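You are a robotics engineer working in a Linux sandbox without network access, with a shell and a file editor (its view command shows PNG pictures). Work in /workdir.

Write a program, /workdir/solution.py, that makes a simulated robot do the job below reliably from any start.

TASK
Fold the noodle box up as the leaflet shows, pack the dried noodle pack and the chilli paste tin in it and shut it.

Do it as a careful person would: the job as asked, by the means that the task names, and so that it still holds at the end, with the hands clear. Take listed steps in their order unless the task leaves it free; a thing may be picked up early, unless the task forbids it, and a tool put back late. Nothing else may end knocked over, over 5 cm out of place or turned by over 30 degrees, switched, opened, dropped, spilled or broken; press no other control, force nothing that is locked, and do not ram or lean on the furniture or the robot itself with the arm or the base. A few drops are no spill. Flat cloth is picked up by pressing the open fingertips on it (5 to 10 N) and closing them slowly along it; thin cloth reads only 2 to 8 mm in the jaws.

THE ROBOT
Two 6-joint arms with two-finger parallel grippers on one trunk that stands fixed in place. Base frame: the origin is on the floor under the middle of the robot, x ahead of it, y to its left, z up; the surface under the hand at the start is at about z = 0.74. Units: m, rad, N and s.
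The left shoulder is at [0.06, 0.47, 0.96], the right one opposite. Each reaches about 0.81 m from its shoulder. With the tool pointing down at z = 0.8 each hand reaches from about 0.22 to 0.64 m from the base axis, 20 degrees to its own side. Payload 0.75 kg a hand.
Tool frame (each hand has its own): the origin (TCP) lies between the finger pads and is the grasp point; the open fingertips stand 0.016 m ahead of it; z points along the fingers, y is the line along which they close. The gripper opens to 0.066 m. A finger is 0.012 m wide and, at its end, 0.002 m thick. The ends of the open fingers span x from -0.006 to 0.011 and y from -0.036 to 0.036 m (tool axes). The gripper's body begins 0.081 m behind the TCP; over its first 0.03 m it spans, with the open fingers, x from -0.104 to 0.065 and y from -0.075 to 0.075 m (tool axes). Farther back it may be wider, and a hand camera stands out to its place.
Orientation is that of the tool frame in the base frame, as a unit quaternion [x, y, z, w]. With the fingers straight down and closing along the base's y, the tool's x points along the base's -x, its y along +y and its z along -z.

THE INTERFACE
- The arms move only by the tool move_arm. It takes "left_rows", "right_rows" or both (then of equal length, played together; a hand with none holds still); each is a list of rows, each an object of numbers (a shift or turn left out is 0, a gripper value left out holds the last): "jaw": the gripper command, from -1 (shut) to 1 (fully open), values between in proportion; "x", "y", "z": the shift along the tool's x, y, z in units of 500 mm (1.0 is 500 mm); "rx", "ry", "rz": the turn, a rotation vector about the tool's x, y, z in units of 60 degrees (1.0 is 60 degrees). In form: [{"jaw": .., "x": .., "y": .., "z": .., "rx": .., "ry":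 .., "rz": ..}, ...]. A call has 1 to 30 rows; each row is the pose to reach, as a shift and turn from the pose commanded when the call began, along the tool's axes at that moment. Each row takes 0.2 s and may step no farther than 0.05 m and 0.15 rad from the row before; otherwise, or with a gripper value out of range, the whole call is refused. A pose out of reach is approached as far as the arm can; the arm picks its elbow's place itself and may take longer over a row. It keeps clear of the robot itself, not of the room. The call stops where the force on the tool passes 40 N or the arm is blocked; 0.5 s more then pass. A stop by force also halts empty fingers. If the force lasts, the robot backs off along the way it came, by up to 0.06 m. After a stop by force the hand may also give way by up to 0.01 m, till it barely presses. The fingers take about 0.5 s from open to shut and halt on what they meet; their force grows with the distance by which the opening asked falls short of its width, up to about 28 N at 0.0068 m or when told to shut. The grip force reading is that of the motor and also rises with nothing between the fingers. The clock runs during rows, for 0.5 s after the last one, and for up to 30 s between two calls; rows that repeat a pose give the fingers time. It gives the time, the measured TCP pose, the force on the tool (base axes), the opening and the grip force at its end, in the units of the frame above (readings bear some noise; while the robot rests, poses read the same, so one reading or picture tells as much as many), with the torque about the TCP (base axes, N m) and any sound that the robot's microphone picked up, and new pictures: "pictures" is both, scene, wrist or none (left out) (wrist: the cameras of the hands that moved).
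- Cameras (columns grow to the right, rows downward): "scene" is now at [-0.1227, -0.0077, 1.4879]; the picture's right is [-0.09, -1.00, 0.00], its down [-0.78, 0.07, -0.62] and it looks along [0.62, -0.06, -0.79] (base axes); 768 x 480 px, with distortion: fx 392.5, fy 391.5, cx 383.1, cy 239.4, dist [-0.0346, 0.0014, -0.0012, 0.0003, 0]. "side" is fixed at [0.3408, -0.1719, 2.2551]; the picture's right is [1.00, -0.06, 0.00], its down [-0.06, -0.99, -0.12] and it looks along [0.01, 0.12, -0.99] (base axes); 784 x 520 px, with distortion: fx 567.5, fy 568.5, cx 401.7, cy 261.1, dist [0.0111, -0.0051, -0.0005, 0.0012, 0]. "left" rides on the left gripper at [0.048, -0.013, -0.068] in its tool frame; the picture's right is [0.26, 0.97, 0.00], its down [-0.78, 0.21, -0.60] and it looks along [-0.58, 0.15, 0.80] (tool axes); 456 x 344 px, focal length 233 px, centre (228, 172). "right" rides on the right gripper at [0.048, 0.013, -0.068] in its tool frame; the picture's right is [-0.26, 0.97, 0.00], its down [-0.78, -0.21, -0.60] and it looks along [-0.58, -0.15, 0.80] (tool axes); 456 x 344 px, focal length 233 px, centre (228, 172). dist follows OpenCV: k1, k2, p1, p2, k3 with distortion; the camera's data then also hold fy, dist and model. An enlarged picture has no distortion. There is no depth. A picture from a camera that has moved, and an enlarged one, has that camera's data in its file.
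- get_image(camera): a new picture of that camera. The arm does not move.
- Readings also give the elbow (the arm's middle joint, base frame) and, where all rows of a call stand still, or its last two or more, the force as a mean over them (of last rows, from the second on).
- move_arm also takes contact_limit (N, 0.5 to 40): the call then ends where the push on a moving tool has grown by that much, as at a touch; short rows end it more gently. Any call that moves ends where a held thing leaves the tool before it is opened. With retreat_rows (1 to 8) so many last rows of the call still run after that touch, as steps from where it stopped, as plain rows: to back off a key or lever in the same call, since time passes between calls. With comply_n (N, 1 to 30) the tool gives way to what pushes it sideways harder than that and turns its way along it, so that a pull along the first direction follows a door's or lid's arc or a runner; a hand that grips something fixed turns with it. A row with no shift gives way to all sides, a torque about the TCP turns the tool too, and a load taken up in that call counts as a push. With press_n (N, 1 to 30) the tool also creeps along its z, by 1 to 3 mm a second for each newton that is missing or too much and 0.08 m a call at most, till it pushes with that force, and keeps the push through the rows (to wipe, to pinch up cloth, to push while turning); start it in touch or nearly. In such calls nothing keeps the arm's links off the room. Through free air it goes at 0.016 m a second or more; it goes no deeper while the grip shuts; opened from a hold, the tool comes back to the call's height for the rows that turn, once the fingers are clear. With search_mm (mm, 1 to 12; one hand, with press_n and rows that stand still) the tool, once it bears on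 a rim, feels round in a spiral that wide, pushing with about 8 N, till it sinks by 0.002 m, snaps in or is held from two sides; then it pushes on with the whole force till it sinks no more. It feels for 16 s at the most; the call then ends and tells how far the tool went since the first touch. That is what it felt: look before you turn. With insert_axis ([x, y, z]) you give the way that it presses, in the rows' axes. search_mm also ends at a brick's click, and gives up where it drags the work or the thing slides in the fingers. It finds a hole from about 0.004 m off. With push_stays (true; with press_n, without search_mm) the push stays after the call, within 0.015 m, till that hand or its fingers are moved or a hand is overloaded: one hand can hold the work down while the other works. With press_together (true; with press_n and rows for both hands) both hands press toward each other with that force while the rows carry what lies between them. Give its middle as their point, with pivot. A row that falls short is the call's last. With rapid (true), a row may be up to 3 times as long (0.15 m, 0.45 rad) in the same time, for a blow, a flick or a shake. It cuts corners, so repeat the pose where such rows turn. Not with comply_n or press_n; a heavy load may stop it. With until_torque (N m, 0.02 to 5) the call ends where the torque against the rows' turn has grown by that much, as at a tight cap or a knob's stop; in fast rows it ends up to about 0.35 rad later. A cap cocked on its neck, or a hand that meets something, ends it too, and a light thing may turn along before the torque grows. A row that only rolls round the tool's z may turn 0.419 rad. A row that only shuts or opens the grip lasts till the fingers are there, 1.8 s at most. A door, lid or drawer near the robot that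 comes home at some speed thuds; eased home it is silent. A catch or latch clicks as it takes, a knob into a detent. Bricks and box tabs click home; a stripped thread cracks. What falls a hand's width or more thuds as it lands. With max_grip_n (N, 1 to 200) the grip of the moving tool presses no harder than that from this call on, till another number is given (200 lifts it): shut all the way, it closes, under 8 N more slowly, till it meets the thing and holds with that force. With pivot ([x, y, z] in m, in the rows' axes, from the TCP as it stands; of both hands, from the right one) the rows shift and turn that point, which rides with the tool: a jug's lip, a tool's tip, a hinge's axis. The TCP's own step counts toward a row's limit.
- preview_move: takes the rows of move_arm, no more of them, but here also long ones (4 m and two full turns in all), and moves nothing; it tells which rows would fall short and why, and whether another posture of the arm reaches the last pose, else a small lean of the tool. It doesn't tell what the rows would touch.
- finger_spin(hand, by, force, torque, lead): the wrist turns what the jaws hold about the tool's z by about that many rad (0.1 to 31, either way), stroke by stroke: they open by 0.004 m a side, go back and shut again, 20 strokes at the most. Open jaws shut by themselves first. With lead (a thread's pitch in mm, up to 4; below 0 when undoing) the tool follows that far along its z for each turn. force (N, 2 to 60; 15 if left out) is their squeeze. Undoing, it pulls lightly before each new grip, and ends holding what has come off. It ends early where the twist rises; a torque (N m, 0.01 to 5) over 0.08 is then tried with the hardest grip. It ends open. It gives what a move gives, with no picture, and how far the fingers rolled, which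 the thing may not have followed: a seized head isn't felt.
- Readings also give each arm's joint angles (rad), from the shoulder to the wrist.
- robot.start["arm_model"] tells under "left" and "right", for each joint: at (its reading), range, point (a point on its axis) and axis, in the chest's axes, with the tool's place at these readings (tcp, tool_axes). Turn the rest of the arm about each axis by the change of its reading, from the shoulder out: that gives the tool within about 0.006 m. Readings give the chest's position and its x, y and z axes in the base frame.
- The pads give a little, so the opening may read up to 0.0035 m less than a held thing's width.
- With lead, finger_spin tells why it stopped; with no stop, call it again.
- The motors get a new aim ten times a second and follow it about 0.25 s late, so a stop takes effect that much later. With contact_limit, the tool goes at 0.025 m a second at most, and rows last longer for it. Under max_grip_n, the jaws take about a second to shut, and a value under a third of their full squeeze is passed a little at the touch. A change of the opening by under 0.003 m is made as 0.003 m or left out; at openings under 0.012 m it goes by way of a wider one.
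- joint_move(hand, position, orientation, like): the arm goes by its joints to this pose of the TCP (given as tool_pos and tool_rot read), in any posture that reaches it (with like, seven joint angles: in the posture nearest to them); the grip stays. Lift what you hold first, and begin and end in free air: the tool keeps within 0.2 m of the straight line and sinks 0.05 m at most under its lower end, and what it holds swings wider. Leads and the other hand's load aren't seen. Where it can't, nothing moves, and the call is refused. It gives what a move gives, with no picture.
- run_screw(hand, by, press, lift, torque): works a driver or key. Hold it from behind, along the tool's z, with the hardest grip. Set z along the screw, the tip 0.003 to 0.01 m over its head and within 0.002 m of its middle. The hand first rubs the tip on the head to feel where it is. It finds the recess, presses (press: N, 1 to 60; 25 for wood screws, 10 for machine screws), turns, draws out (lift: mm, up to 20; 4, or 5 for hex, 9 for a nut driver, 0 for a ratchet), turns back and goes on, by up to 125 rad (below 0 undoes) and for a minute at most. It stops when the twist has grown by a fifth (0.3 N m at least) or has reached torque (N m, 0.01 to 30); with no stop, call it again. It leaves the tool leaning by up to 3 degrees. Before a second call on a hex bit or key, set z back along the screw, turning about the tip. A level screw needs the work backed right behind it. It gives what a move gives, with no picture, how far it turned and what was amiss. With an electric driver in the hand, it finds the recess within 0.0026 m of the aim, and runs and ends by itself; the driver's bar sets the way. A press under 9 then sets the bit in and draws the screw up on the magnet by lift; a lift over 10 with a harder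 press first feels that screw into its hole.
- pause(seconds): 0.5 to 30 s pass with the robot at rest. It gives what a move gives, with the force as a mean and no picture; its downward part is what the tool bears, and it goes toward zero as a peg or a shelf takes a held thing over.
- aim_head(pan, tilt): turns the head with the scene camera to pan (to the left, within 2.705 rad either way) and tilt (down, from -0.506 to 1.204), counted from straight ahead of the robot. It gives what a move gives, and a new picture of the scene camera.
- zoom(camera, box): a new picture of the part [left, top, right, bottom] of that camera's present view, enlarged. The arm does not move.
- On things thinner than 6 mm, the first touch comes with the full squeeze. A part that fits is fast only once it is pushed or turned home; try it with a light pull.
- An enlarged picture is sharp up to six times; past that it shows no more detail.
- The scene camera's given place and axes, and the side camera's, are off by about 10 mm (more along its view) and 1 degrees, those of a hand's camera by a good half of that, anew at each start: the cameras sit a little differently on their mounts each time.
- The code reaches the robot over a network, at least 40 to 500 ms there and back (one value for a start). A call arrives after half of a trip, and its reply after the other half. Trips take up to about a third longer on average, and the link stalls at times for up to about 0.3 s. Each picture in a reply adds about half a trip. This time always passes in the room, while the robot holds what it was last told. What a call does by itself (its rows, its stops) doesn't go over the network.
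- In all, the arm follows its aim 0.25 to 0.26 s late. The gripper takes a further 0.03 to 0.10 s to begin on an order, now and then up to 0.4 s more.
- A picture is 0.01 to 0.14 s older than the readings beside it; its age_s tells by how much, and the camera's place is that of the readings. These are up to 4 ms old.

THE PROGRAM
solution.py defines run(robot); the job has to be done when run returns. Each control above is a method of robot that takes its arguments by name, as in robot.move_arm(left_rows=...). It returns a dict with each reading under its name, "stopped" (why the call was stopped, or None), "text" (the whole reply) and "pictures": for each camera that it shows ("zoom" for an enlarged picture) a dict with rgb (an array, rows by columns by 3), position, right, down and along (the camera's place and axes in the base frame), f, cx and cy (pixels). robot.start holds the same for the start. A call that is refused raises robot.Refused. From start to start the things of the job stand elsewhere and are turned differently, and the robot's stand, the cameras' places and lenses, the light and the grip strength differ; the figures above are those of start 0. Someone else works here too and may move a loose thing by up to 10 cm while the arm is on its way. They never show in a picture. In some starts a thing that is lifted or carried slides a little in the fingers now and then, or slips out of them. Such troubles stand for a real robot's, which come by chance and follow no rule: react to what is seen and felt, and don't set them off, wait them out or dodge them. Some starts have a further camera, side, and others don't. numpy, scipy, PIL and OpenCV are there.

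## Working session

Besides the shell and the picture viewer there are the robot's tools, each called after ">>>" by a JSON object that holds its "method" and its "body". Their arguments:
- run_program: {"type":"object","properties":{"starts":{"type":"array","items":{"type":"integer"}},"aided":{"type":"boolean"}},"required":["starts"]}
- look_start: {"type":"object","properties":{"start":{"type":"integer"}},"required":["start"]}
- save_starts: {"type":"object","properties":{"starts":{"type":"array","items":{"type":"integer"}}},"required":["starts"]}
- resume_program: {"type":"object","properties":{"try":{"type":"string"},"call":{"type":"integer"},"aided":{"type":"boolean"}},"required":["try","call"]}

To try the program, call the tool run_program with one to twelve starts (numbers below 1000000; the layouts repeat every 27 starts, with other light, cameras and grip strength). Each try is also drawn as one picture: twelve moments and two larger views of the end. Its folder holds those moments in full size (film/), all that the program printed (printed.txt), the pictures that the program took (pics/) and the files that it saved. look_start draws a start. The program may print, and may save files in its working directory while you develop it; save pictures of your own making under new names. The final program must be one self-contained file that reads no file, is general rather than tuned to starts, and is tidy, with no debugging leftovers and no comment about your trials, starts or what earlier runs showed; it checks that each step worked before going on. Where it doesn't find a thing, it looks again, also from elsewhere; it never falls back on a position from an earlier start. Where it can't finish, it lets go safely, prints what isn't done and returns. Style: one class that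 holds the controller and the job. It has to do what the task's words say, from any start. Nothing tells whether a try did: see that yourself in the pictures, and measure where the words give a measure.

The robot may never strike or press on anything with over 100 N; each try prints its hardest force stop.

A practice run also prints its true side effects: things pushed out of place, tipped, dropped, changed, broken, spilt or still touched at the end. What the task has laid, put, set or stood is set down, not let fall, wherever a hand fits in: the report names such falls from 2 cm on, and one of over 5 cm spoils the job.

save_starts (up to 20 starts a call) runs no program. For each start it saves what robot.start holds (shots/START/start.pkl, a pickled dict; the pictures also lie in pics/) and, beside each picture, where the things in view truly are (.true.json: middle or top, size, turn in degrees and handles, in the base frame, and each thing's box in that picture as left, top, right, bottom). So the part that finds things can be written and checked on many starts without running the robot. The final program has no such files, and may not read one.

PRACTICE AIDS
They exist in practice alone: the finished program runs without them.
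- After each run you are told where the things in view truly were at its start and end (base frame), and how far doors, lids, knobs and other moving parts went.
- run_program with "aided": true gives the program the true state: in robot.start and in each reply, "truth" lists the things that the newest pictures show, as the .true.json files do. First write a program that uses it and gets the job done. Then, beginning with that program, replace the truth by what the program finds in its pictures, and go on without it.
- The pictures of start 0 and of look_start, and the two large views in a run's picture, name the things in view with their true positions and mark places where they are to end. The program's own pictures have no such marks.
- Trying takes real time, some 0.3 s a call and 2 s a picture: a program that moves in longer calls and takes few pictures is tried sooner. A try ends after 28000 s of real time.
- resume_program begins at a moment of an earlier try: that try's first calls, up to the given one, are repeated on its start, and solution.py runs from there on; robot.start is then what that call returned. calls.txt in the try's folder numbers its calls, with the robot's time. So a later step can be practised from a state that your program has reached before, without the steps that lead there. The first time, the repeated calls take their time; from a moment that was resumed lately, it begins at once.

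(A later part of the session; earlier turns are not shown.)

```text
truly, at the end (base frame, m): noodle box middle [0.407, 0.015, 0.741], turned -180.0 degrees; dried noodle pack middle [0.401, 0.137, 0.783], turned 59.0 degrees; noodle box inside top [0.407, 0.012, 0.742], turned -180.0 degrees; chilli paste tin middle [0.415, -0.44, 0.748], turned 21.0 degrees; noodle box lid tongue middle [0.408, -0.173, 0.878], turned to 67.5 degrees (shut 90.0, open 0.0); noodle box lid middle [0.408, -0.135, 0.826], turned to 0.6 degrees (shut 90.0, open 0.0); noodle box wall top middle [0.407, 0.073, 0.803], turned to 87.2 degrees (shut 90.0, open 0.0); noodle box right front ear middle [0.343, 0.074, 0.772], turned to 90.1 degrees (shut 90.0, open 0.0); noodle box front wall middle [0.407, 0.077, 0.772], turned to 89.1 degrees (shut 90.0, open 0.0); noodle box inner wall middle [0.407, 0.07, 0.773], turned to 94.0 degrees (shut 90.0, open 0.0); noodle box back wall middle [0.407, -0.07, 0.763], turned to 43.3 degrees (shut 90.0, open 0.0); noodle box right back ear middle [0.331, -0.046, 0.779], turned to 83.1 degrees (shut 90.0, open 0.0); noodle box left front ear middle [0.471, 0.074, 0.772], turned to 90.1 degrees (shut 90.0, open 0.0)
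truly, parts that move: noodle box back wall turns from 90 (shut) to 0 (open) degrees: -0 at the start, -0.6 to 89.6 on the way, 43.3 at the end; noodle box right back ear turns from 90 (shut) to 0 (open) degrees: 0 at the start, 0 to 141 on the way, 83.1 at the end; noodle box lid turns from 90 (shut) to 0 (open) degrees: 0 at the start, -0.2 to 8.9 on the way, 0.6 at the end; noodle box right side turns from 90 (shut) to 0 (open) degrees: 0 at the start, 0 to 145.8 on the way, 88.9 at the end; noodle box lid tongue turns from 90 (shut) to 0 (open) degrees: 0 at the start, 0 to 115.4 on the way, 67.5 at the end; noodle box left front ear turns from 90 (shut) to 0 (open) degrees: -0 at the start, -14 to 149.6 on the way, 90.1 at the end; noodle box left back ear turns from 90 (shut) to 0 (open) degrees: 0 at the start, -0.2 to 150.9 on the way, 89 at the end; noodle box right front ear turns from 90 (shut) to 0 (open) degrees: -0 at the start, -9.7 to 149 on the way, 90.1 at the end
[317] 7 BW=44 LID=1 TG=68
INJECT ('pack', 1, 'drop') [   7. -107.  100.]
While packing the noodles: a move was stopped: None
While packing the noodles: the dried noodle pack is not where it was seen
While packing the noodles: the dried noodle pack is not where it was seen
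While packing the noodles: the dried noodle pack is not where it was seen
Not done: packing the noodles, packing the tin, shutting the lid

start 85: the program ran to its end; ended at 1025 s after 419 calls; force stops 4, the hardest at 52 N; side effects: none; picture: runs/061_start85/film.png
truly, at the start (base frame, m): noodle box middle [0.421, 0.048, 0.741], turned 146.0 degrees; dried noodle pack middle [0.385, 0.323, 0.749], turned -3.0 degrees; noodle box inside top [0.419, 0.045, 0.742], turned 146.0 degrees; chilli paste tin middle [0.517, -0.334, 0.748], turned 82.0 degrees; noodle box lid middle [0.319, -0.106, 0.741], turned to 0.0 degrees (shut 90.0, open 0.0); noodle box right side middle [0.319, 0.115, 0.741], turned to 0.0 degrees (shut 90.0, open 0.0); noodle box right front ear middle [0.367, 0.187, 0.741], turned to -0.0 degrees (shut 90.0, open 0.0); noodle box lid tongue middle [0.28, -0.165, 0.741], turned to 0.0 degrees (shut 90.0, open 0.0); noodle box back wall middle [0.369, -0.03, 0.741], turned to -0.0 degrees (shut 90.0, open 0.0); noodle box right back ear middle [0.272, 0.057, 0.741], turned to 0.0 degrees (shut 90.0, open 0.0); noodle box front wall middle [0.472, 0.125, 0.741], turned to -0.0 degrees (shut 90.0, open 0.0); noodle box wall top middle [0.491, 0.154, 0.741], turned to -0.0 degrees (shut 90.0, open 0.0); noodle box inner wall middle [0.51, 0.183, 0.741], turned to -0.0 degrees (shut 90.0, open 0.0); noodle box left back ear middle [0.487, -0.086, 0.741], turned to 0.0 degrees (shut 90.0, open 0.0); noodle box left side middle [0.523, -0.02, 0.741], turned to 0.0 degrees (shut 90.0, open 0.0); noodle box left front ear middle [0.57, 0.052, 0.741], turned to -0.0 degrees (shut 90.0, open 0.0)
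truly, at the end (base frame, m): noodle box middle [0.408, 0.024, 0.741], turned 180.0 degrees; dried noodle pack middle [0.41, -0.008, 0.751], turned 179.0 degrees; noodle box inside top [0.408, 0.021, 0.742], turned 180.0 degrees; chilli paste tin middle [0.385, 0.05, 0.75], turned 36.0 degrees; noodle box lid tongue middle [0.406, -0.22, 0.776], turned to 67.1 degrees (shut 90.0, open 0.0); noodle box lid middle [0.406, -0.159, 0.757], turned to -0.0 degrees (shut 90.0, open 0.0); noodle box wall top middle [0.408, 0.083, 0.803], turned to 87.4 degrees (shut 90.0, open 0.0); noodle box right front ear middle [0.344, 0.083, 0.772], turned to 89.8 degrees (shut 90.0, open 0.0); noodle box front wall middle [0.408, 0.086, 0.772], turned to 88.4 degrees (shut 90.0, open 0.0); noodle box inner wall middle [0.408, 0.079, 0.773], turned to 93.7 degrees (shut 90.0, open 0.0); noodle box left front ear middle [0.472, 0.083, 0.772], turned to 89.5 degrees (shut 90.0, open 0.0)
truly, parts that move: noodle box lid turns from 90 (shut) to 0 (open) degrees: 0 at the start, -0.1 to 8.9 on the way, -0 at the end; noodle box right side turns from 90 (shut) to 0 (open) degrees: 0 at the start, 0 to 144.7 on the way, 88.8 at the end; noodle box right front ear turns from 90 (shut) to 0 (open) degrees: -0 at the start, -7.5 to 149.4 on the way, 89.8 at the end; noodle box lid tongue turns from 90 (shut) to 0 (open) degrees: 0 at the start, 0 to 115.4 on the way, 67.1 at the end; noodle box back wall turns from 90 (shut) to 0 (open) degrees: -0 at the start, -0.6 to 88.7 on the way, 7.4 at the end; noodle box right back ear turns from 90 (shut) to 0 (open) degrees: 0 at the start, -0.4 to 142.4 on the way, 83.7 at the end; noodle box front wall turns from 90 (shut) to 0 (open) degrees: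 -0 at the start, -0.1 to 90.4 on the way, 88.4 at the end; noodle box wall top turns from 90 (shut) to 0 (open) degrees: -0 at the start, -0 to 102.1 on the way, 87.4 at the end
[304] 7 BW=43 LID=1 TG=67
INJECT ('tin', 1, 'drop') [  2. 122. 170.]
While packing the tin: a move was stopped: None
While shutting the lid: a move was stopped: stopped in row 12 (right hand): the force on the tool passed its limit at 40 N (the readings are from after the stop); the commanded pose is now the measured one
While shutting the lid: a move was stopped: stopped in row 12 (right hand): the force on the tool passed its limit at 47 N (the readings are from after the stop); the commanded pose is now the measured one
While shutting the lid: a move was stopped: stopped in row 12 (right hand): the force on the tool passed its limit at 52 N (the readings are from after the stop); the commanded pose is now the measured one
While shutting the lid: a move was stopped: stopped in row 12 (right hand): the force on the tool passed its limit at 40 N (the readings are from after the stop); the commanded pose is now the measured one
Not done: shutting the lid

start 86: the program ran to its end; ended at 901 s after 401 calls; force stops 0; side effects: none; picture: runs/061_start86/film.png
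truly, at the start (base frame, m): noodle box middle [0.371, -0.018, 0.741], turned -40.0 degrees; dried noodle pack middle [0.432, 0.34, 0.749], turned 49.0 degrees; noodle box inside top [0.372, -0.016, 0.742], turned -40.0 degrees; chilli paste tin middle [0.279, -0.37, 0.748], turned -99.0 degrees; noodle box wall top middle [0.288, -0.116, 0.741], turned to -0.0 degrees (shut 90.0, open 0.0); noodle box inner wall middle [0.266, -0.142, 0.741], turned to -0.0 degrees (shut 90.0, open 0.0); noodle box front wall middle [0.311, -0.089, 0.741], turned to -0.0 degrees (shut 90.0, open 0.0); noodle box right front ear middle [0.408, -0.163, 0.741], turned to -0.0 degrees (shut 90.0, open 0.0); noodle box left back ear middle [0.32, 0.122, 0.741], turned to 0.0 degrees (shut 90.0, open 0.0); noodle box left side middle [0.277, 0.06, 0.741], turned to 0.0 degrees (shut 90.0, open 0.0); noodle box right side middle [0.464, -0.097, 0.741], turned to 0.0 degrees (shut 90.0, open 0.0); noodle box left front ear middle [0.222, -0.006, 0.741], turned to -0.0 degrees (shut 90.0, open 0.0); noodle box back wall middle [0.431, 0.053, 0.741], turned to -0.0 degrees (shut 90.0, open 0.0); noodle box right back ear middle [0.517, -0.045, 0.741], turned to 0.0 degrees (shut 90.0, open 0.0); noodle box lid middle [0.489, 0.122, 0.741], turned to 0.0 degrees (shut 90.0, open 0.0); noodle box lid tongue middle [0.535, 0.176, 0.741], turned to 0.0 degrees (shut 90.0, open 0.0)
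truly, at the end (base frame, m): noodle box middle [0.409, -0.027, 0.741], turned 3.0 degrees; dried noodle pack middle [0.407, 0.006, 0.751], turned -177.0 degrees; noodle box inside top [0.409, -0.024, 0.742], turned 3.0 degrees; chilli paste tin middle [0.385, -0.054, 0.75], turned -3.0 degrees; noodle box wall top middle [0.412, -0.085, 0.803], turned to 90.6 degrees (shut 90.0, open 0.0); noodle box lid tongue middle [0.412, -0.085, 0.793], turned to 81.6 degrees (shut 90.0, open 0.0); noodle box left front ear middle [0.348, -0.088, 0.772], turned to 90.4 degrees (shut 90.0, open 0.0); noodle box front wall middle [0.412, -0.088, 0.772], turned to 89.2 degrees (shut 90.0, open 0.0); noodle box inner wall middle [0.412, -0.081, 0.772], turned to 90.6 degrees (shut 90.0, open 0.0); noodle box right front ear middle [0.476, -0.082, 0.772], turned to 90.4 degrees (shut 90.0, open 0.0)
truly, parts that move: noodle box wall top turns from 90 (shut) to 0 (open) degrees: -0 at the start, -0 to 102 on the way, 90.6 at the end; noodle box inner wall turns from 90 (shut) to 0 (open) degrees: -0 at the start, -0.1 to 100 on the way, 90.6 at the end; noodle box front wall turns from 90 (shut) to 0 (open) degrees: -0 at the start, -0.1 to 90.4 on the way, 89.2 at the end; noodle box right front ear turns from 90 (shut) to 0 (open) degrees: -0 at the start, -13.9 to 150.6 on the way, 90.4 at the end; noodle box left back ear turns from 90 (shut) to 0 (open) degrees: 0 at the start, -1.2 to 142.5 on the way, 89.9 at the end; noodle box left side turns from 90 (shut) to 0 (open) degrees: 0 at the start, 0 to 145.7 on the way, 89.1 at the end; noodle box right side turns from 90 (shut) to 0 (open) degrees: 0 at the start, 0 to 147.9 on the way, 89.1 at the end; noodle box left front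 ear turns from 90 (shut) to 0 (open) degrees: -0 at the start, -9.5 to 148.2 on the way, 90.4 at the end
INJECT ('prise', 9, 'stop') [117. -19.  29.]
While standing the near side up: a move was stopped: None
[323] 7 BW=44 LID=1 TG=67
INJECT ('tin', 1, 'drop') [ 44. -69. 101.]
While packing the tin: a move was stopped: None
The box is folded, packed and shut.

start 87: the program ran to its end; ended at 898 s after 326 calls; force stops 0; side effects: kit noodles was dropped, not set down; dried noodle pack was let fall 7 cm into its place; picture: runs/061_start87/film.png
truly, at the start (base frame, m): noodle box middle [0.42, -0.045, 0.741], turned 170.0 degrees; dried noodle pack middle [0.367, 0.402, 0.749], turned 80.0 degrees; noodle box inside top [0.419, -0.047, 0.742], turned 170.0 degrees; chilli paste tin middle [0.459, -0.44, 0.748], turned -48.0 degrees; noodle box right front ear middle [0.314, 0.061, 0.741], turned to -0.0 degrees (shut 90.0, open 0.0); noodle box right back ear middle [0.28, -0.097, 0.741], turned to 0.0 degrees (shut 90.0, open 0.0); noodle box inner wall middle [0.447, 0.115, 0.741], turned to -0.0 degrees (shut 90.0, open 0.0); noodle box back wall middle [0.404, -0.137, 0.741], turned to -0.0 degrees (shut 90.0, open 0.0); noodle box wall top middle [0.441, 0.081, 0.741], turned to -0.0 degrees (shut 90.0, open 0.0); noodle box front wall middle [0.435, 0.046, 0.741], turned to -0.0 degrees (shut 90.0, open 0.0); noodle box lid middle [0.389, -0.226, 0.741], turned to 0.0 degrees (shut 90.0, open 0.0); noodle box right side middle [0.299, -0.024, 0.741], turned to 0.0 degrees (shut 90.0, open 0.0); noodle box lid tongue middle [0.377, -0.296, 0.741], turned to 0.0 degrees (shut 90.0, open 0.0); noodle box left back ear middle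 [0.535, -0.14, 0.741], turned to 0.0 degrees (shut 90.0, open 0.0); noodle box left front ear middle [0.554, 0.02, 0.741], turned to -0.0 degrees (shut 90.0, open 0.0); noodle box left side middle [0.54, -0.065, 0.741], turned to 0.0 degrees (shut 90.0, open 0.0)
truly, at the end (base frame, m): noodle box middle [0.409, 0.021, 0.741], turned 180.0 degrees; dried noodle pack middle [0.399, 0.045, 0.765], turned 13.0 degrees; noodle box inside top [0.409, 0.018, 0.742], turned 180.0 degrees; chilli paste tin middle [0.459, -0.44, 0.748], turned -48.0 degrees; noodle box lid tongue middle [0.407, -0.17, 0.875], turned to 67.0 degrees (shut 90.0, open 0.0); noodle box lid middle [0.407, -0.131, 0.824], turned to 0.4 degrees (shut 90.0, open 0.0); noodle box wall top middle [0.409, 0.08, 0.803], turned to 88.9 degrees (shut 90.0, open 0.0); noodle box right front ear middle [0.345, 0.08, 0.772], turned to 90.8 degrees (shut 90.0, open 0.0); noodle box front wall middle [0.409, 0.083, 0.772], turned to 88.2 degrees (shut 90.0, open 0.0); noodle box inner wall middle [0.409, 0.075, 0.773], turned to 92.3 degrees (shut 90.0, open 0.0); noodle box left front ear middle [0.473, 0.079, 0.772], turned to 90.1 degrees (shut 90.0, open 0.0); noodle box back wall middle [0.408, -0.065, 0.763], turned to 42.3 degrees (shut 90.0, open 0.0); noodle box right back ear middle [0.332, -0.039, 0.779], turned to 84.8 degrees (shut 90.0, open 0.0)
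truly, parts that move: noodle box right front ear turns from 90 (shut) to 0 (open) degrees: -0 at the start, -8.9 to 148.8 on the way, 90.8 at the end; noodle box right back ear turns from 90 (shut) to 0 (open) degrees: 0 at the start, 0 to 143.8 on the way, 84.8 at the end; noodle box inner wall turns from 90 (shut) to 0 (open) degrees: -0 at the start, -0.1 to 96.6 on the way, 92.3 at the end; noodle box back wall turns from 90 (shut) to 0 (open) degrees: -0 at the start, -0.7 to 89.3 on the way, 42.3 at the end; noodle box wall top turns from 90 (shut) to 0 (open) degrees: -0 at the start, -0 to 101.8 on the way, 88.9 at the end; noodle box front wall turns from 90 (shut) to 0 (open) degrees: -0 at the start, -0.1 to 90.4 on the way, 88.2 at the end; noodle box lid turns from 90 (shut) to 0 (open) degrees: 0 at the start, 0 to 8.6 on the way, 0.4 at the end; noodle box right side turns from 90 (shut) to 0 (open) degrees: 0 at the start, 0 to 145.4 on the way, 88.9 at the end
[271] 7 BW=44 LID=1 TG=67
INJECT ('pack', 1, 'drop') [ 11. -36. 100.]
While packing the noodles: a move was stopped: None
While packing the noodles: the dried noodle pack is nowhere to be seen
While packing the noodles: the dried noodle pack is nowhere to be seen
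While packing the noodles: the dried noodle pack is nowhere to be seen
Not done: packing the noodles, packing the tin, shutting the lid

start 93: the program ran to its end; ended at 1028 s after 396 calls; force stops 0; side effects: none; picture: runs/061_start93/film.png
truly, at the start (base frame, m): noodle box middle [0.439, 0.017, 0.741], turned 155.0 degrees; dried noodle pack middle [0.506, 0.382, 0.749], turned 132.0 degrees; noodle box inside top [0.438, 0.015, 0.742], turned 155.0 degrees; chilli paste tin middle [0.406, -0.31, 0.748], turned -167.0 degrees; noodle box right front ear middle [0.366, 0.148, 0.741], turned to -0.0 degrees (shut 90.0, open 0.0); noodle box right side middle [0.329, 0.07, 0.741], turned to 0.0 degrees (shut 90.0, open 0.0); noodle box wall top middle [0.494, 0.132, 0.741], turned to -0.0 degrees (shut 90.0, open 0.0); noodle box front wall middle [0.479, 0.101, 0.741], turned to -0.0 degrees (shut 90.0, open 0.0); noodle box inner wall middle [0.509, 0.163, 0.741], turned to -0.0 degrees (shut 90.0, open 0.0); noodle box lid middle [0.36, -0.149, 0.741], turned to 0.0 degrees (shut 90.0, open 0.0); noodle box back wall middle [0.399, -0.067, 0.741], turned to -0.0 degrees (shut 90.0, open 0.0); noodle box lid tongue middle [0.329, -0.213, 0.741], turned to 0.0 degrees (shut 90.0, open 0.0); noodle box right back ear middle [0.29, 0.005, 0.741], turned to 0.0 degrees (shut 90.0, open 0.0); noodle box left back ear middle [0.523, -0.106, 0.741], turned to 0.0 degrees (shut 90.0, open 0.0); noodle box left front ear middle [0.586, 0.043, 0.741], turned to -0.0 degrees (shut 90.0, open 0.0); noodle box left side middle [0.549, -0.035, 0.741], turned to 0.0 degrees (shut 90.0, open 0.0)
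truly, at the end (base frame, m): noodle box middle [0.407, 0.024, 0.741], turned 178.0 degrees; dried noodle pack middle [0.406, -0.005, 0.751], turned -3.0 degrees; noodle box inside top [0.407, 0.021, 0.742], turned 178.0 degrees; chilli paste tin middle [0.385, 0.051, 0.75], turned 70.0 degrees; noodle box wall top middle [0.409, 0.082, 0.803], turned to 89.9 degrees (shut 90.0, open 0.0); noodle box lid tongue middle [0.409, 0.082, 0.793], turned to 81.7 degrees (shut 90.0, open 0.0); noodle box right front ear middle [0.345, 0.085, 0.772], turned to 90.3 degrees (shut 90.0, open 0.0); noodle box front wall middle [0.409, 0.086, 0.772], turned to 89.1 degrees (shut 90.0, open 0.0); noodle box inner wall middle [0.409, 0.078, 0.772], turned to 91.4 degrees (shut 90.0, open 0.0); noodle box left front ear middle [0.473, 0.08, 0.772], turned to 90.3 degrees (shut 90.0, open 0.0)
truly, parts that move: noodle box right front ear turns from 90 (shut) to 0 (open) degrees: -0 at the start, -7.5 to 149.4 on the way, 90.3 at the end; noodle box right side turns from 90 (shut) to 0 (open) degrees: 0 at the start, 0 to 144.7 on the way, 89 at the end; noodle box wall top turns from 90 (shut) to 0 (open) degrees: -0 at the start, -0 to 102.3 on the way, 89.9 at the end; noodle box front wall turns from 90 (shut) to 0 (open) degrees: -0 at the start, -0.1 to 90.6 on the way, 89.1 at the end; noodle box inner wall turns from 90 (shut) to 0 (open) degrees: -0 at the start, -0.1 to 104.7 on the way, 91.4 at the end; noodle box lid turns from 90 (shut) to 0 (open) degrees: 0 at the start, -2.2 to 89.8 on the way, 89.8 at the end; noodle box back wall turns from 90 (shut) to 0 (open) degrees: -0 at the start, -0.6 to 90.5 on the way, 90.4 at the end; noodle box lid tongue turns from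 90 (shut) to 0 (open) degrees: 0 at the start, 0 to 115.5 on the way, 81.7 at the end
INJECT ('raise_back', 1, 'stop') [ 54. 144. 141.]
While raising the back wall and the lid: a move was stopped: None
[317] 7 BW=44 LID=1 TG=67
INJECT ('tuck_tongue', 4, 'stop') [ -3.  -8. 106.]
While shutting the lid: a move was stopped: None
The box is folded, packed and shut.

start 94: the program ran to its end; ended at 925 s after 376 calls; force stops 1, the hardest at 40 N; side effects: none; picture: runs/061_start94/film.png
truly, at the start (base frame, m): noodle box middle [0.374, -0.02, 0.741], turned 148.0 degrees; dried noodle pack middle [0.47, 0.297, 0.749], turned 125.0 degrees; noodle box inside top [0.373, -0.023, 0.742], turned 148.0 degrees; chilli paste tin middle [0.509, -0.357, 0.748], turned 71.0 degrees; noodle box back wall middle [0.325, -0.1, 0.741], turned to -0.0 degrees (shut 90.0, open 0.0); noodle box lid middle [0.276, -0.176, 0.741], turned to 0.0 degrees (shut 90.0, open 0.0); noodle box right front ear middle [0.317, 0.117, 0.741], turned to -0.0 degrees (shut 90.0, open 0.0); noodle box left back ear middle [0.444, -0.152, 0.741], turned to 0.0 degrees (shut 90.0, open 0.0); noodle box right side middle [0.271, 0.045, 0.741], turned to 0.0 degrees (shut 90.0, open 0.0); noodle box lid tongue middle [0.239, -0.236, 0.741], turned to 0.0 degrees (shut 90.0, open 0.0); noodle box front wall middle [0.424, 0.058, 0.741], turned to -0.0 degrees (shut 90.0, open 0.0); noodle box wall top middle [0.442, 0.087, 0.741], turned to -0.0 degrees (shut 90.0, open 0.0); noodle box right back ear middle [0.225, -0.015, 0.741], turned to 0.0 degrees (shut 90.0, open 0.0); noodle box inner wall middle [0.461, 0.117, 0.741], turned to -0.0 degrees (shut 90.0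, open 0.0); noodle box left side middle [0.478, -0.085, 0.741], turned to 0.0 degrees (shut 90.0, open 0.0); noodle box left front ear middle [0.523, -0.012, 0.741], turned to -0.0 degrees (shut 90.0, open 0.0)
truly, at the end (base frame, m): noodle box middle [0.417, 0.058, 0.741], turned 179.0 degrees; dried noodle pack middle [0.417, 0.026, 0.752], turned 0.0 degrees; noodle box inside top [0.417, 0.055, 0.742], turned 179.0 degrees; chilli paste tin middle [0.392, 0.084, 0.751], turned -34.0 degrees; noodle box wall top middle [0.418, 0.115, 0.803], turned to 91.9 degrees (shut 90.0, open 0.0); noodle box lid tongue middle [0.418, 0.115, 0.793], turned to 80.2 degrees (shut 90.0, open 0.0); noodle box right front ear middle [0.354, 0.117, 0.772], turned to 91.9 degrees (shut 90.0, open 0.0); noodle box front wall middle [0.418, 0.119, 0.772], turned to 90.4 degrees (shut 90.0, open 0.0); noodle box inner wall middle [0.418, 0.111, 0.772], turned to 89.0 degrees (shut 90.0, open 0.0); noodle box left front ear middle [0.482, 0.115, 0.772], turned to 91.6 degrees (shut 90.0, open 0.0); noodle box lid middle [0.417, 0.054, 0.805], turned to 91.2 degrees (shut 90.0, open 0.0); noodle box right side middle [0.325, 0.06, 0.772], turned to 89.3 degrees (shut 90.0, open 0.0)
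truly, parts that move: noodle box back wall turns from 90 (shut) to 0 (open) degrees: -0 at the start, -0.8 to 90.5 on the way, 89.1 at the end; noodle box lid turns from 90 (shut) to 0 (open) degrees: 0 at the start, -0.1 to 91.3 on the way, 91.2 at the end; noodle box right front ear turns from 90 (shut) to 0 (open) degrees: -0 at the start, -10 to 148.6 on the way, 91.9 at the end; noodle box left back ear turns from 90 (shut) to 0 (open) degrees: 0 at the start, 0 to 147.8 on the way, 88.6 at the end; noodle box right side turns from 90 (shut) to 0 (open) degrees: 0 at the start, 0 to 145.9 on the way, 89.3 at the end; noodle box lid tongue turns from 90 (shut) to 0 (open) degrees: 0 at the start, 0 to 115.7 on the way, 80.2 at the end; noodle box front wall turns from 90 (shut) to 0 (open) degrees: -0 at the start, -0.1 to 90.4 on the way, 90.4 at the end; noodle box wall top turns from 90 (shut) to 0 (open) degrees: -0 at the start, -0 to 102 on the way, 91.9 at the end
[297] 7 BW=43 LID=1 TG=68
INJECT badtuck
While shutting the lid: the lid does not stay shut
While shutting the lid: a move was stopped: stopped in row 7 (left hand): the force on the tool passed its limit at 40 N (the readings are from after the stop); the commanded pose is now the measured one
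The box is folded, packed and shut.

start 95: the program ran to its end; ended at 912 s after 374 calls; force stops 0; side effects: none; picture: runs/061_start95/film.png
truly, at the start (base frame, m): noodle box middle [0.347, 0.141, 0.741], turned 150.0 degrees; dried noodle pack middle [0.36, 0.545, 0.749], turned 88.0 degrees; noodle box inside top [0.346, 0.138, 0.742], turned 150.0 degrees; chilli paste tin middle [0.506, -0.306, 0.748], turned 122.0 degrees; noodle box lid middle [0.254, -0.018, 0.741], turned to 0.0 degrees (shut 90.0, open 0.0); noodle box left back ear middle [0.42, 0.011, 0.741], turned to 0.0 degrees (shut 90.0, open 0.0); noodle box back wall middle [0.3, 0.06, 0.741], turned to -0.0 degrees (shut 90.0, open 0.0); noodle box lid tongue middle [0.218, -0.079, 0.741], turned to 0.0 degrees (shut 90.0, open 0.0); noodle box left side middle [0.452, 0.079, 0.741], turned to 0.0 degrees (shut 90.0, open 0.0); noodle box right back ear middle [0.198, 0.142, 0.741], turned to 0.0 degrees (shut 90.0, open 0.0); noodle box inner wall middle [0.429, 0.28, 0.741], turned to -0.0 degrees (shut 90.0, open 0.0); noodle box left front ear middle [0.496, 0.153, 0.741], turned to -0.0 degrees (shut 90.0, open 0.0); noodle box wall top middle [0.412, 0.251, 0.741], turned to -0.0 degrees (shut 90.0, open 0.0); noodle box right side middle [0.242, 0.203, 0.741], turned to 0.0 degrees (shut 90.0, open 0.0); noodle box front wall middle [0.394, 0.22, 0.741], turned to -0.0 degrees (shut 90.0, open 0.0); noodle box right front ear middle [0.286, 0.277, 0.741], turned to -0.0 degrees (shut 90.0, open 0.0)
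truly, at the end (base frame, m): noodle box middle [0.402, 0.017, 0.741], turned 179.0 degrees; dried noodle pack middle [0.402, -0.015, 0.751], turned 178.0 degrees; noodle box inside top [0.402, 0.014, 0.742], turned 179.0 degrees; chilli paste tin middle [0.38, 0.043, 0.75], turned 16.0 degrees; noodle box wall top middle [0.403, 0.075, 0.803], turned to 90.4 degrees (shut 90.0, open 0.0); noodle box lid tongue middle [0.403, 0.075, 0.793], turned to 81.7 degrees (shut 90.0, open 0.0); noodle box right front ear middle [0.339, 0.076, 0.772], turned to 91.4 degrees (shut 90.0, open 0.0); noodle box front wall middle [0.403, 0.079, 0.772], turned to 89.2 degrees (shut 90.0, open 0.0); noodle box inner wall middle [0.403, 0.071, 0.772], turned to 90.8 degrees (shut 90.0, open 0.0); noodle box left front ear middle [0.467, 0.075, 0.772], turned to 90.8 degrees (shut 90.0, open 0.0); noodle box right back ear middle [0.326, -0.041, 0.779], turned to 89.9 degrees (shut 90.0, open 0.0)
truly, parts that move: noodle box lid turns from 90 (shut) to 0 (open) degrees: 0 at the start, -0.1 to 89.8 on the way, 89.8 at the end; noodle box left back ear turns from 90 (shut) to 0 (open) degrees: 0 at the start, 0 to 151.5 on the way, 89.9 at the end; noodle box back wall turns from 90 (shut) to 0 (open) degrees: -0 at the start, -0.6 to 90.5 on the way, 90.3 at the end; noodle box lid tongue turns from 90 (shut) to 0 (open) degrees: 0 at the start, 0 to 114.3 on the way, 81.7 at the end; noodle box left side turns from 90 (shut) to 0 (open) degrees: 0 at the start, 0 to 148.2 on the way, 89.1 at the end; noodle box right back ear turns from 90 (shut) to 0 (open) degrees: 0 at the start, -1.1 to 144.3 on the way, 89.9 at the end; noodle box inner wall turns from 90 (shut) to 0 (open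) degrees: -0 at the start, -0.1 to 101.3 on the way, 90.8 at the end; noodle box left front ear turns from 90 (shut) to 0 (open) degrees: -0 at the start, -14.5 to 149.8 on the way, 90.8 at the end
[305] 7 BW=43 LID=1 TG=67
INJECT draw
While packing the noodles: drawn
The box is folded, packed and shut.

start 104: the program ran to its end; ended at 1080 s after 441 calls; force stops 0; side effects: none; picture: runs/061_start104/film.png
truly, at the start (base frame, m): noodle box middle [0.397, 0.004, 0.741], turned 155.0 degrees; dried noodle pack middle [0.367, 0.331, 0.749], turned 38.0 degrees; noodle box inside top [0.395, 0.002, 0.742], turned 155.0 degrees; chilli paste tin middle [0.418, -0.346, 0.748], turned 53.0 degrees; noodle box lid middle [0.318, -0.162, 0.741], turned to 0.0 degrees (shut 90.0, open 0.0); noodle box back wall middle [0.357, -0.08, 0.741], turned to -0.0 degrees (shut 90.0, open 0.0); noodle box lid tongue middle [0.288, -0.226, 0.741], turned to 0.0 degrees (shut 90.0, open 0.0); noodle box right front ear middle [0.323, 0.134, 0.741], turned to -0.0 degrees (shut 90.0, open 0.0); noodle box right side middle [0.286, 0.056, 0.741], turned to 0.0 degrees (shut 90.0, open 0.0); noodle box right back ear middle [0.248, -0.009, 0.741], turned to 0.0 degrees (shut 90.0, open 0.0); noodle box left back ear middle [0.481, -0.119, 0.741], turned to 0.0 degrees (shut 90.0, open 0.0); noodle box front wall middle [0.436, 0.088, 0.741], turned to -0.0 degrees (shut 90.0, open 0.0); noodle box wall top middle [0.451, 0.119, 0.741], turned to -0.0 degrees (shut 90.0, open 0.0); noodle box left side middle [0.507, -0.048, 0.741], turned to 0.0 degrees (shut 90.0, open 0.0); noodle box inner wall middle [0.466, 0.151, 0.741], turned to -0.0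 degrees (shut 90.0, open 0.0); noodle box left front ear middle [0.543, 0.03, 0.741], turned to -0.0 degrees (shut 90.0, open 0.0)
truly, at the end (base frame, m): noodle box middle [0.411, 0.025, 0.741], turned 180.0 degrees; dried noodle pack middle [0.411, -0.008, 0.751], turned -180.0 degrees; noodle box inside top [0.411, 0.023, 0.742], turned 180.0 degrees; chilli paste tin middle [0.389, 0.051, 0.75], turned -51.0 degrees; noodle box wall top middle [0.411, 0.083, 0.803], turned to 90.2 degrees (shut 90.0, open 0.0); noodle box lid tongue middle [0.411, 0.083, 0.793], turned to 81.7 degrees (shut 90.0, open 0.0); noodle box right front ear middle [0.347, 0.085, 0.772], turned to 90.0 degrees (shut 90.0, open 0.0); noodle box front wall middle [0.411, 0.087, 0.772], turned to 89.2 degrees (shut 90.0, open 0.0); noodle box inner wall middle [0.411, 0.08, 0.772], turned to 91.1 degrees (shut 90.0, open 0.0); noodle box left front ear middle [0.475, 0.084, 0.772], turned to 90.1 degrees (shut 90.0, open 0.0)
truly, parts that move: noodle box lid turns from 90 (shut) to 0 (open) degrees: 0 at the start, -0.2 to 89.8 on the way, 89.8 at the end; noodle box back wall turns from 90 (shut) to 0 (open) degrees: -0 at the start, -0.4 to 90.5 on the way, 90.4 at the end; noodle box lid tongue turns from 90 (shut) to 0 (open) degrees: 0 at the start, 0 to 115.7 on the way, 81.7 at the end; noodle box right front ear turns from 90 (shut) to 0 (open) degrees: -0 at the start, -10.3 to 149.4 on the way, 90 at the end; noodle box right side turns from 90 (shut) to 0 (open) degrees: 0 at the start, 0 to 146.1 on the way, 89 at the end; noodle box right back ear turns from 90 (shut) to 0 (open) degrees: 0 at the start, -2.2 to 148.2 on the way, 90 at the end; noodle box left back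 ear turns from 90 (shut) to 0 (open) degrees: 0 at the start, 0 to 150.2 on the way, 90 at the end; noodle box front wall turns from 90 (shut) to 0 (open) degrees: -0 at the start, -0.1 to 90.5 on the way, 89.2 at the end
INJECT ('fold_side', 2, 'stop') [ 56. -22.  52.]
While standing the near side up: a move was stopped: None
INJECT ('lift_far_side', 2, 'drop') [ 54.   5. 134.]
While standing the far side up: a move was stopped: None
[376] 7 BW=43 LID=1 TG=68
The box is folded, packed and shut.

start 105: the program ran to its end; ended at 1317 s after 523 calls; force stops 0; side effects: none; picture: runs/061_start105/film.png
truly, at the start (base frame, m): noodle box middle [0.428, -0.071, 0.741], turned 169.0 degrees; dried noodle pack middle [0.372, 0.369, 0.749], turned -28.0 degrees; noodle box inside top [0.427, -0.074, 0.742], turned 169.0 degrees; chilli paste tin middle [0.507, -0.313, 0.748], turned 72.0 degrees; noodle box lid middle [0.393, -0.252, 0.741], turned to 0.0 degrees (shut 90.0, open 0.0); noodle box back wall middle [0.41, -0.163, 0.741], turned to -0.0 degrees (shut 90.0, open 0.0); noodle box right front ear middle [0.325, 0.037, 0.741], turned to -0.0 degrees (shut 90.0, open 0.0); noodle box right back ear middle [0.287, -0.12, 0.741], turned to 0.0 degrees (shut 90.0, open 0.0); noodle box lid tongue middle [0.379, -0.321, 0.741], turned to 0.0 degrees (shut 90.0, open 0.0); noodle box inner wall middle [0.459, 0.087, 0.741], turned to -0.0 degrees (shut 90.0, open 0.0); noodle box wall top middle [0.452, 0.054, 0.741], turned to -0.0 degrees (shut 90.0, open 0.0); noodle box front wall middle [0.446, 0.019, 0.741], turned to -0.0 degrees (shut 90.0, open 0.0); noodle box right side middle [0.308, -0.048, 0.741], turned to 0.0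 degrees (shut 90.0, open 0.0); noodle box left back ear middle [0.54, -0.17, 0.741], turned to 0.0 degrees (shut 90.0, open 0.0); noodle box left side middle [0.548, -0.095, 0.741], turned to 0.0 degrees (shut 90.0, open 0.0); noodle box left front ear middle [0.564, -0.01, 0.741], turned to -0.0 degrees (shut 90.0, open 0.0)
truly, at the end (base frame, m): noodle box middle [0.405, 0.0, 0.741], turned -179.0 degrees; dried noodle pack middle [0.372, 0.369, 0.749], turned -28.0 degrees; noodle box inside top [0.405, -0.003, 0.742], turned -179.0 degrees; chilli paste tin middle [0.409, -0.438, 0.748], turned 56.0 degrees; noodle box lid tongue middle [0.408, -0.255, 0.741], turned to 0.5 degrees (shut 90.0, open 0.0); noodle box lid middle [0.407, -0.184, 0.741], turned to -0.1 degrees (shut 90.0, open 0.0); noodle box inner wall middle [0.402, 0.154, 0.768], turned to 4.6 degrees (shut 90.0, open 0.0); noodle box wall top middle [0.403, 0.126, 0.747], turned to 30.0 degrees (shut 90.0, open 0.0); noodle box right back ear middle [0.327, -0.062, 0.78], turned to 84.0 degrees (shut 90.0, open 0.0); noodle box back wall middle [0.406, -0.094, 0.741], turned to 0.1 degrees (shut 90.0, open 0.0); noodle box front wall middle [0.403, 0.092, 0.743], turned to 3.4 degrees (shut 90.0, open 0.0); noodle box right front ear middle [0.338, 0.059, 0.774], turned to 86.0 degrees (shut 90.0, open 0.0)
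truly, parts that move: noodle box lid turns from 90 (shut) to 0 (open) degrees: 0 at the start, -0.2 to 0.1 on the way, -0.1 at the end; noodle box back wall turns from 90 (shut) to 0 (open) degrees: -0 at the start, -0.6 to 0.2 on the way, 0.1 at the end; noodle box right front ear turns from 90 (shut) to 0 (open) degrees: -0 at the start, -7.5 to 148.5 on the way, 86 at the end; noodle box right back ear turns from 90 (shut) to 0 (open) degrees: 0 at the start, -0.7 to 144.2 on the way, 84 at the end; noodle box lid tongue turns from 90 (shut) to 0 (open) degrees: 0 at the start, 0 to 1.2 on the way, 0.5 at the end; noodle box inner wall turns from 90 (shut) to 0 (open) degrees: -0 at the start, -0 to 17.7 on the way, 4.6 at the end; noodle box wall top turns from 90 (shut) to 0 (open) degrees: -0 at the start, -0.3 to 74.3 on the way, 30 at the end; noodle box front wall turns from 90 (shut) to 0 (open) degrees: -0 at the start, -0.1 to 19.5 on the way, 3.4 at the end
INJECT ('fold_ear', 2, 'stop') [ 60. -68.  46.]
While folding in the front ears: a move was stopped: None
INJECT ('raise_front', 9, 'stop') [  -7. -116.   55.]
While rolling the front wall over: a move was stopped: None
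While rolling the front wall over: the front wall does not lock
While rolling the front wall over: the front wall does not lock
While rolling the front wall over: the front wall does not lock
Not done: rolling the front wall over, raising the back wall and the lid, packing the noodles, packing the tin, shutting the lid

start 107: the program ran to its end; ended at 1049 s after 464 calls; force stops 0; side effects: none; picture: runs/061_start107/film.png
truly, at the start (base frame, m): noodle box middle [0.449, 0.093, 0.741], turned -3.0 degrees; dried noodle pack middle [0.44, 0.448, 0.749], turned 81.0 degrees; noodle box inside top [0.449, 0.096, 0.742], turned -3.0 degrees; chilli paste tin middle [0.441, -0.31, 0.748], turned -152.0 degrees; noodle box lid middle [0.46, 0.277, 0.741], turned to 0.0 degrees (shut 90.0, open 0.0); noodle box lid tongue middle [0.464, 0.348, 0.741], turned to 0.0 degrees (shut 90.0, open 0.0); noodle box left front ear middle [0.323, 0.015, 0.741], turned to -0.0 degrees (shut 90.0, open 0.0); noodle box back wall middle [0.455, 0.187, 0.741], turned to -0.0 degrees (shut 90.0, open 0.0); noodle box left back ear middle [0.325, 0.176, 0.741], turned to 0.0 degrees (shut 90.0, open 0.0); noodle box inner wall middle [0.44, -0.068, 0.741], turned to -0.0 degrees (shut 90.0, open 0.0); noodle box wall top middle [0.442, -0.034, 0.741], turned to -0.0 degrees (shut 90.0, open 0.0); noodle box left side middle [0.327, 0.101, 0.741], turned to 0.0 degrees (shut 90.0, open 0.0); noodle box front wall middle [0.444, 0.001, 0.741], turned to -0.0 degrees (shut 90.0, open 0.0); noodle box right back ear middle [0.582, 0.161, 0.741], turned to 0.0 degrees (shut 90.0, open 0.0); noodle box right side middle [0.571, 0.086, 0.741], turned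 to 0.0 degrees (shut 90.0, open 0.0); noodle box right front ear middle [0.566, 0.0, 0.741], turned to -0.0 degrees (shut 90.0, open 0.0)
truly, at the end (base frame, m): noodle box middle [0.41, -0.024, 0.741], turned 3.0 degrees; dried noodle pack middle [0.41, 0.008, 0.751], turned 3.0 degrees; noodle box inside top [0.41, -0.021, 0.742], turned 3.0 degrees; chilli paste tin middle [0.382, -0.051, 0.75], turned -91.0 degrees; noodle box wall top middle [0.413, -0.081, 0.803], turned to 90.0 degrees (shut 90.0, open 0.0); noodle box lid tongue middle [0.413, -0.081, 0.793], turned to 81.7 degrees (shut 90.0, open 0.0); noodle box left front ear middle [0.349, -0.085, 0.772], turned to 90.9 degrees (shut 90.0, open 0.0); noodle box front wall middle [0.414, -0.085, 0.772], turned to 89.1 degrees (shut 90.0, open 0.0); noodle box inner wall middle [0.413, -0.078, 0.772], turned to 91.2 degrees (shut 90.0, open 0.0); noodle box right front ear middle [0.478, -0.078, 0.772], turned to 90.9 degrees (shut 90.0, open 0.0)
truly, parts that move: noodle box lid turns from 90 (shut) to 0 (open) degrees: 0 at the start, -0.1 to 89.8 on the way, 89.8 at the end; noodle box lid tongue turns from 90 (shut) to 0 (open) degrees: 0 at the start, 0 to 117.7 on the way, 81.7 at the end; noodle box left front ear turns from 90 (shut) to 0 (open) degrees: -0 at the start, -6.7 to 148.7 on the way, 90.9 at the end; noodle box back wall turns from 90 (shut) to 0 (open) degrees: -0 at the start, -0.7 to 90.5 on the way, 90.4 at the end; noodle box left back ear turns from 90 (shut) to 0 (open) degrees: 0 at the start, -0.2 to 145.5 on the way, 90 at the end; noodle box inner wall turns from 90 (shut) to 0 (open) degrees: -0 at the start, -0 to 96.1 on the way, 91.2 at the end; noodle box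 wall top turns from 90 (shut) to 0 (open) degrees: -0 at the start, -0.2 to 102.1 on the way, 90 at the end; noodle box left side turns from 90 (shut) to 0 (open) degrees: 0 at the start, 0 to 144.2 on the way, 89 at the end
INJECT ('roll_front', 5, 'stop') [ -7. -47.  17.]
While rolling the front wall over: a move was stopped: None
While rolling the front wall over: the box does not slide into place
INJECT ('fold_tongue', 2, 'stop') [  3. 245.   9.]
While raising the back wall and the lid: a move was stopped: None
[400] 7 BW=44 LID=1 TG=69
The box is folded, packed and shut.
```

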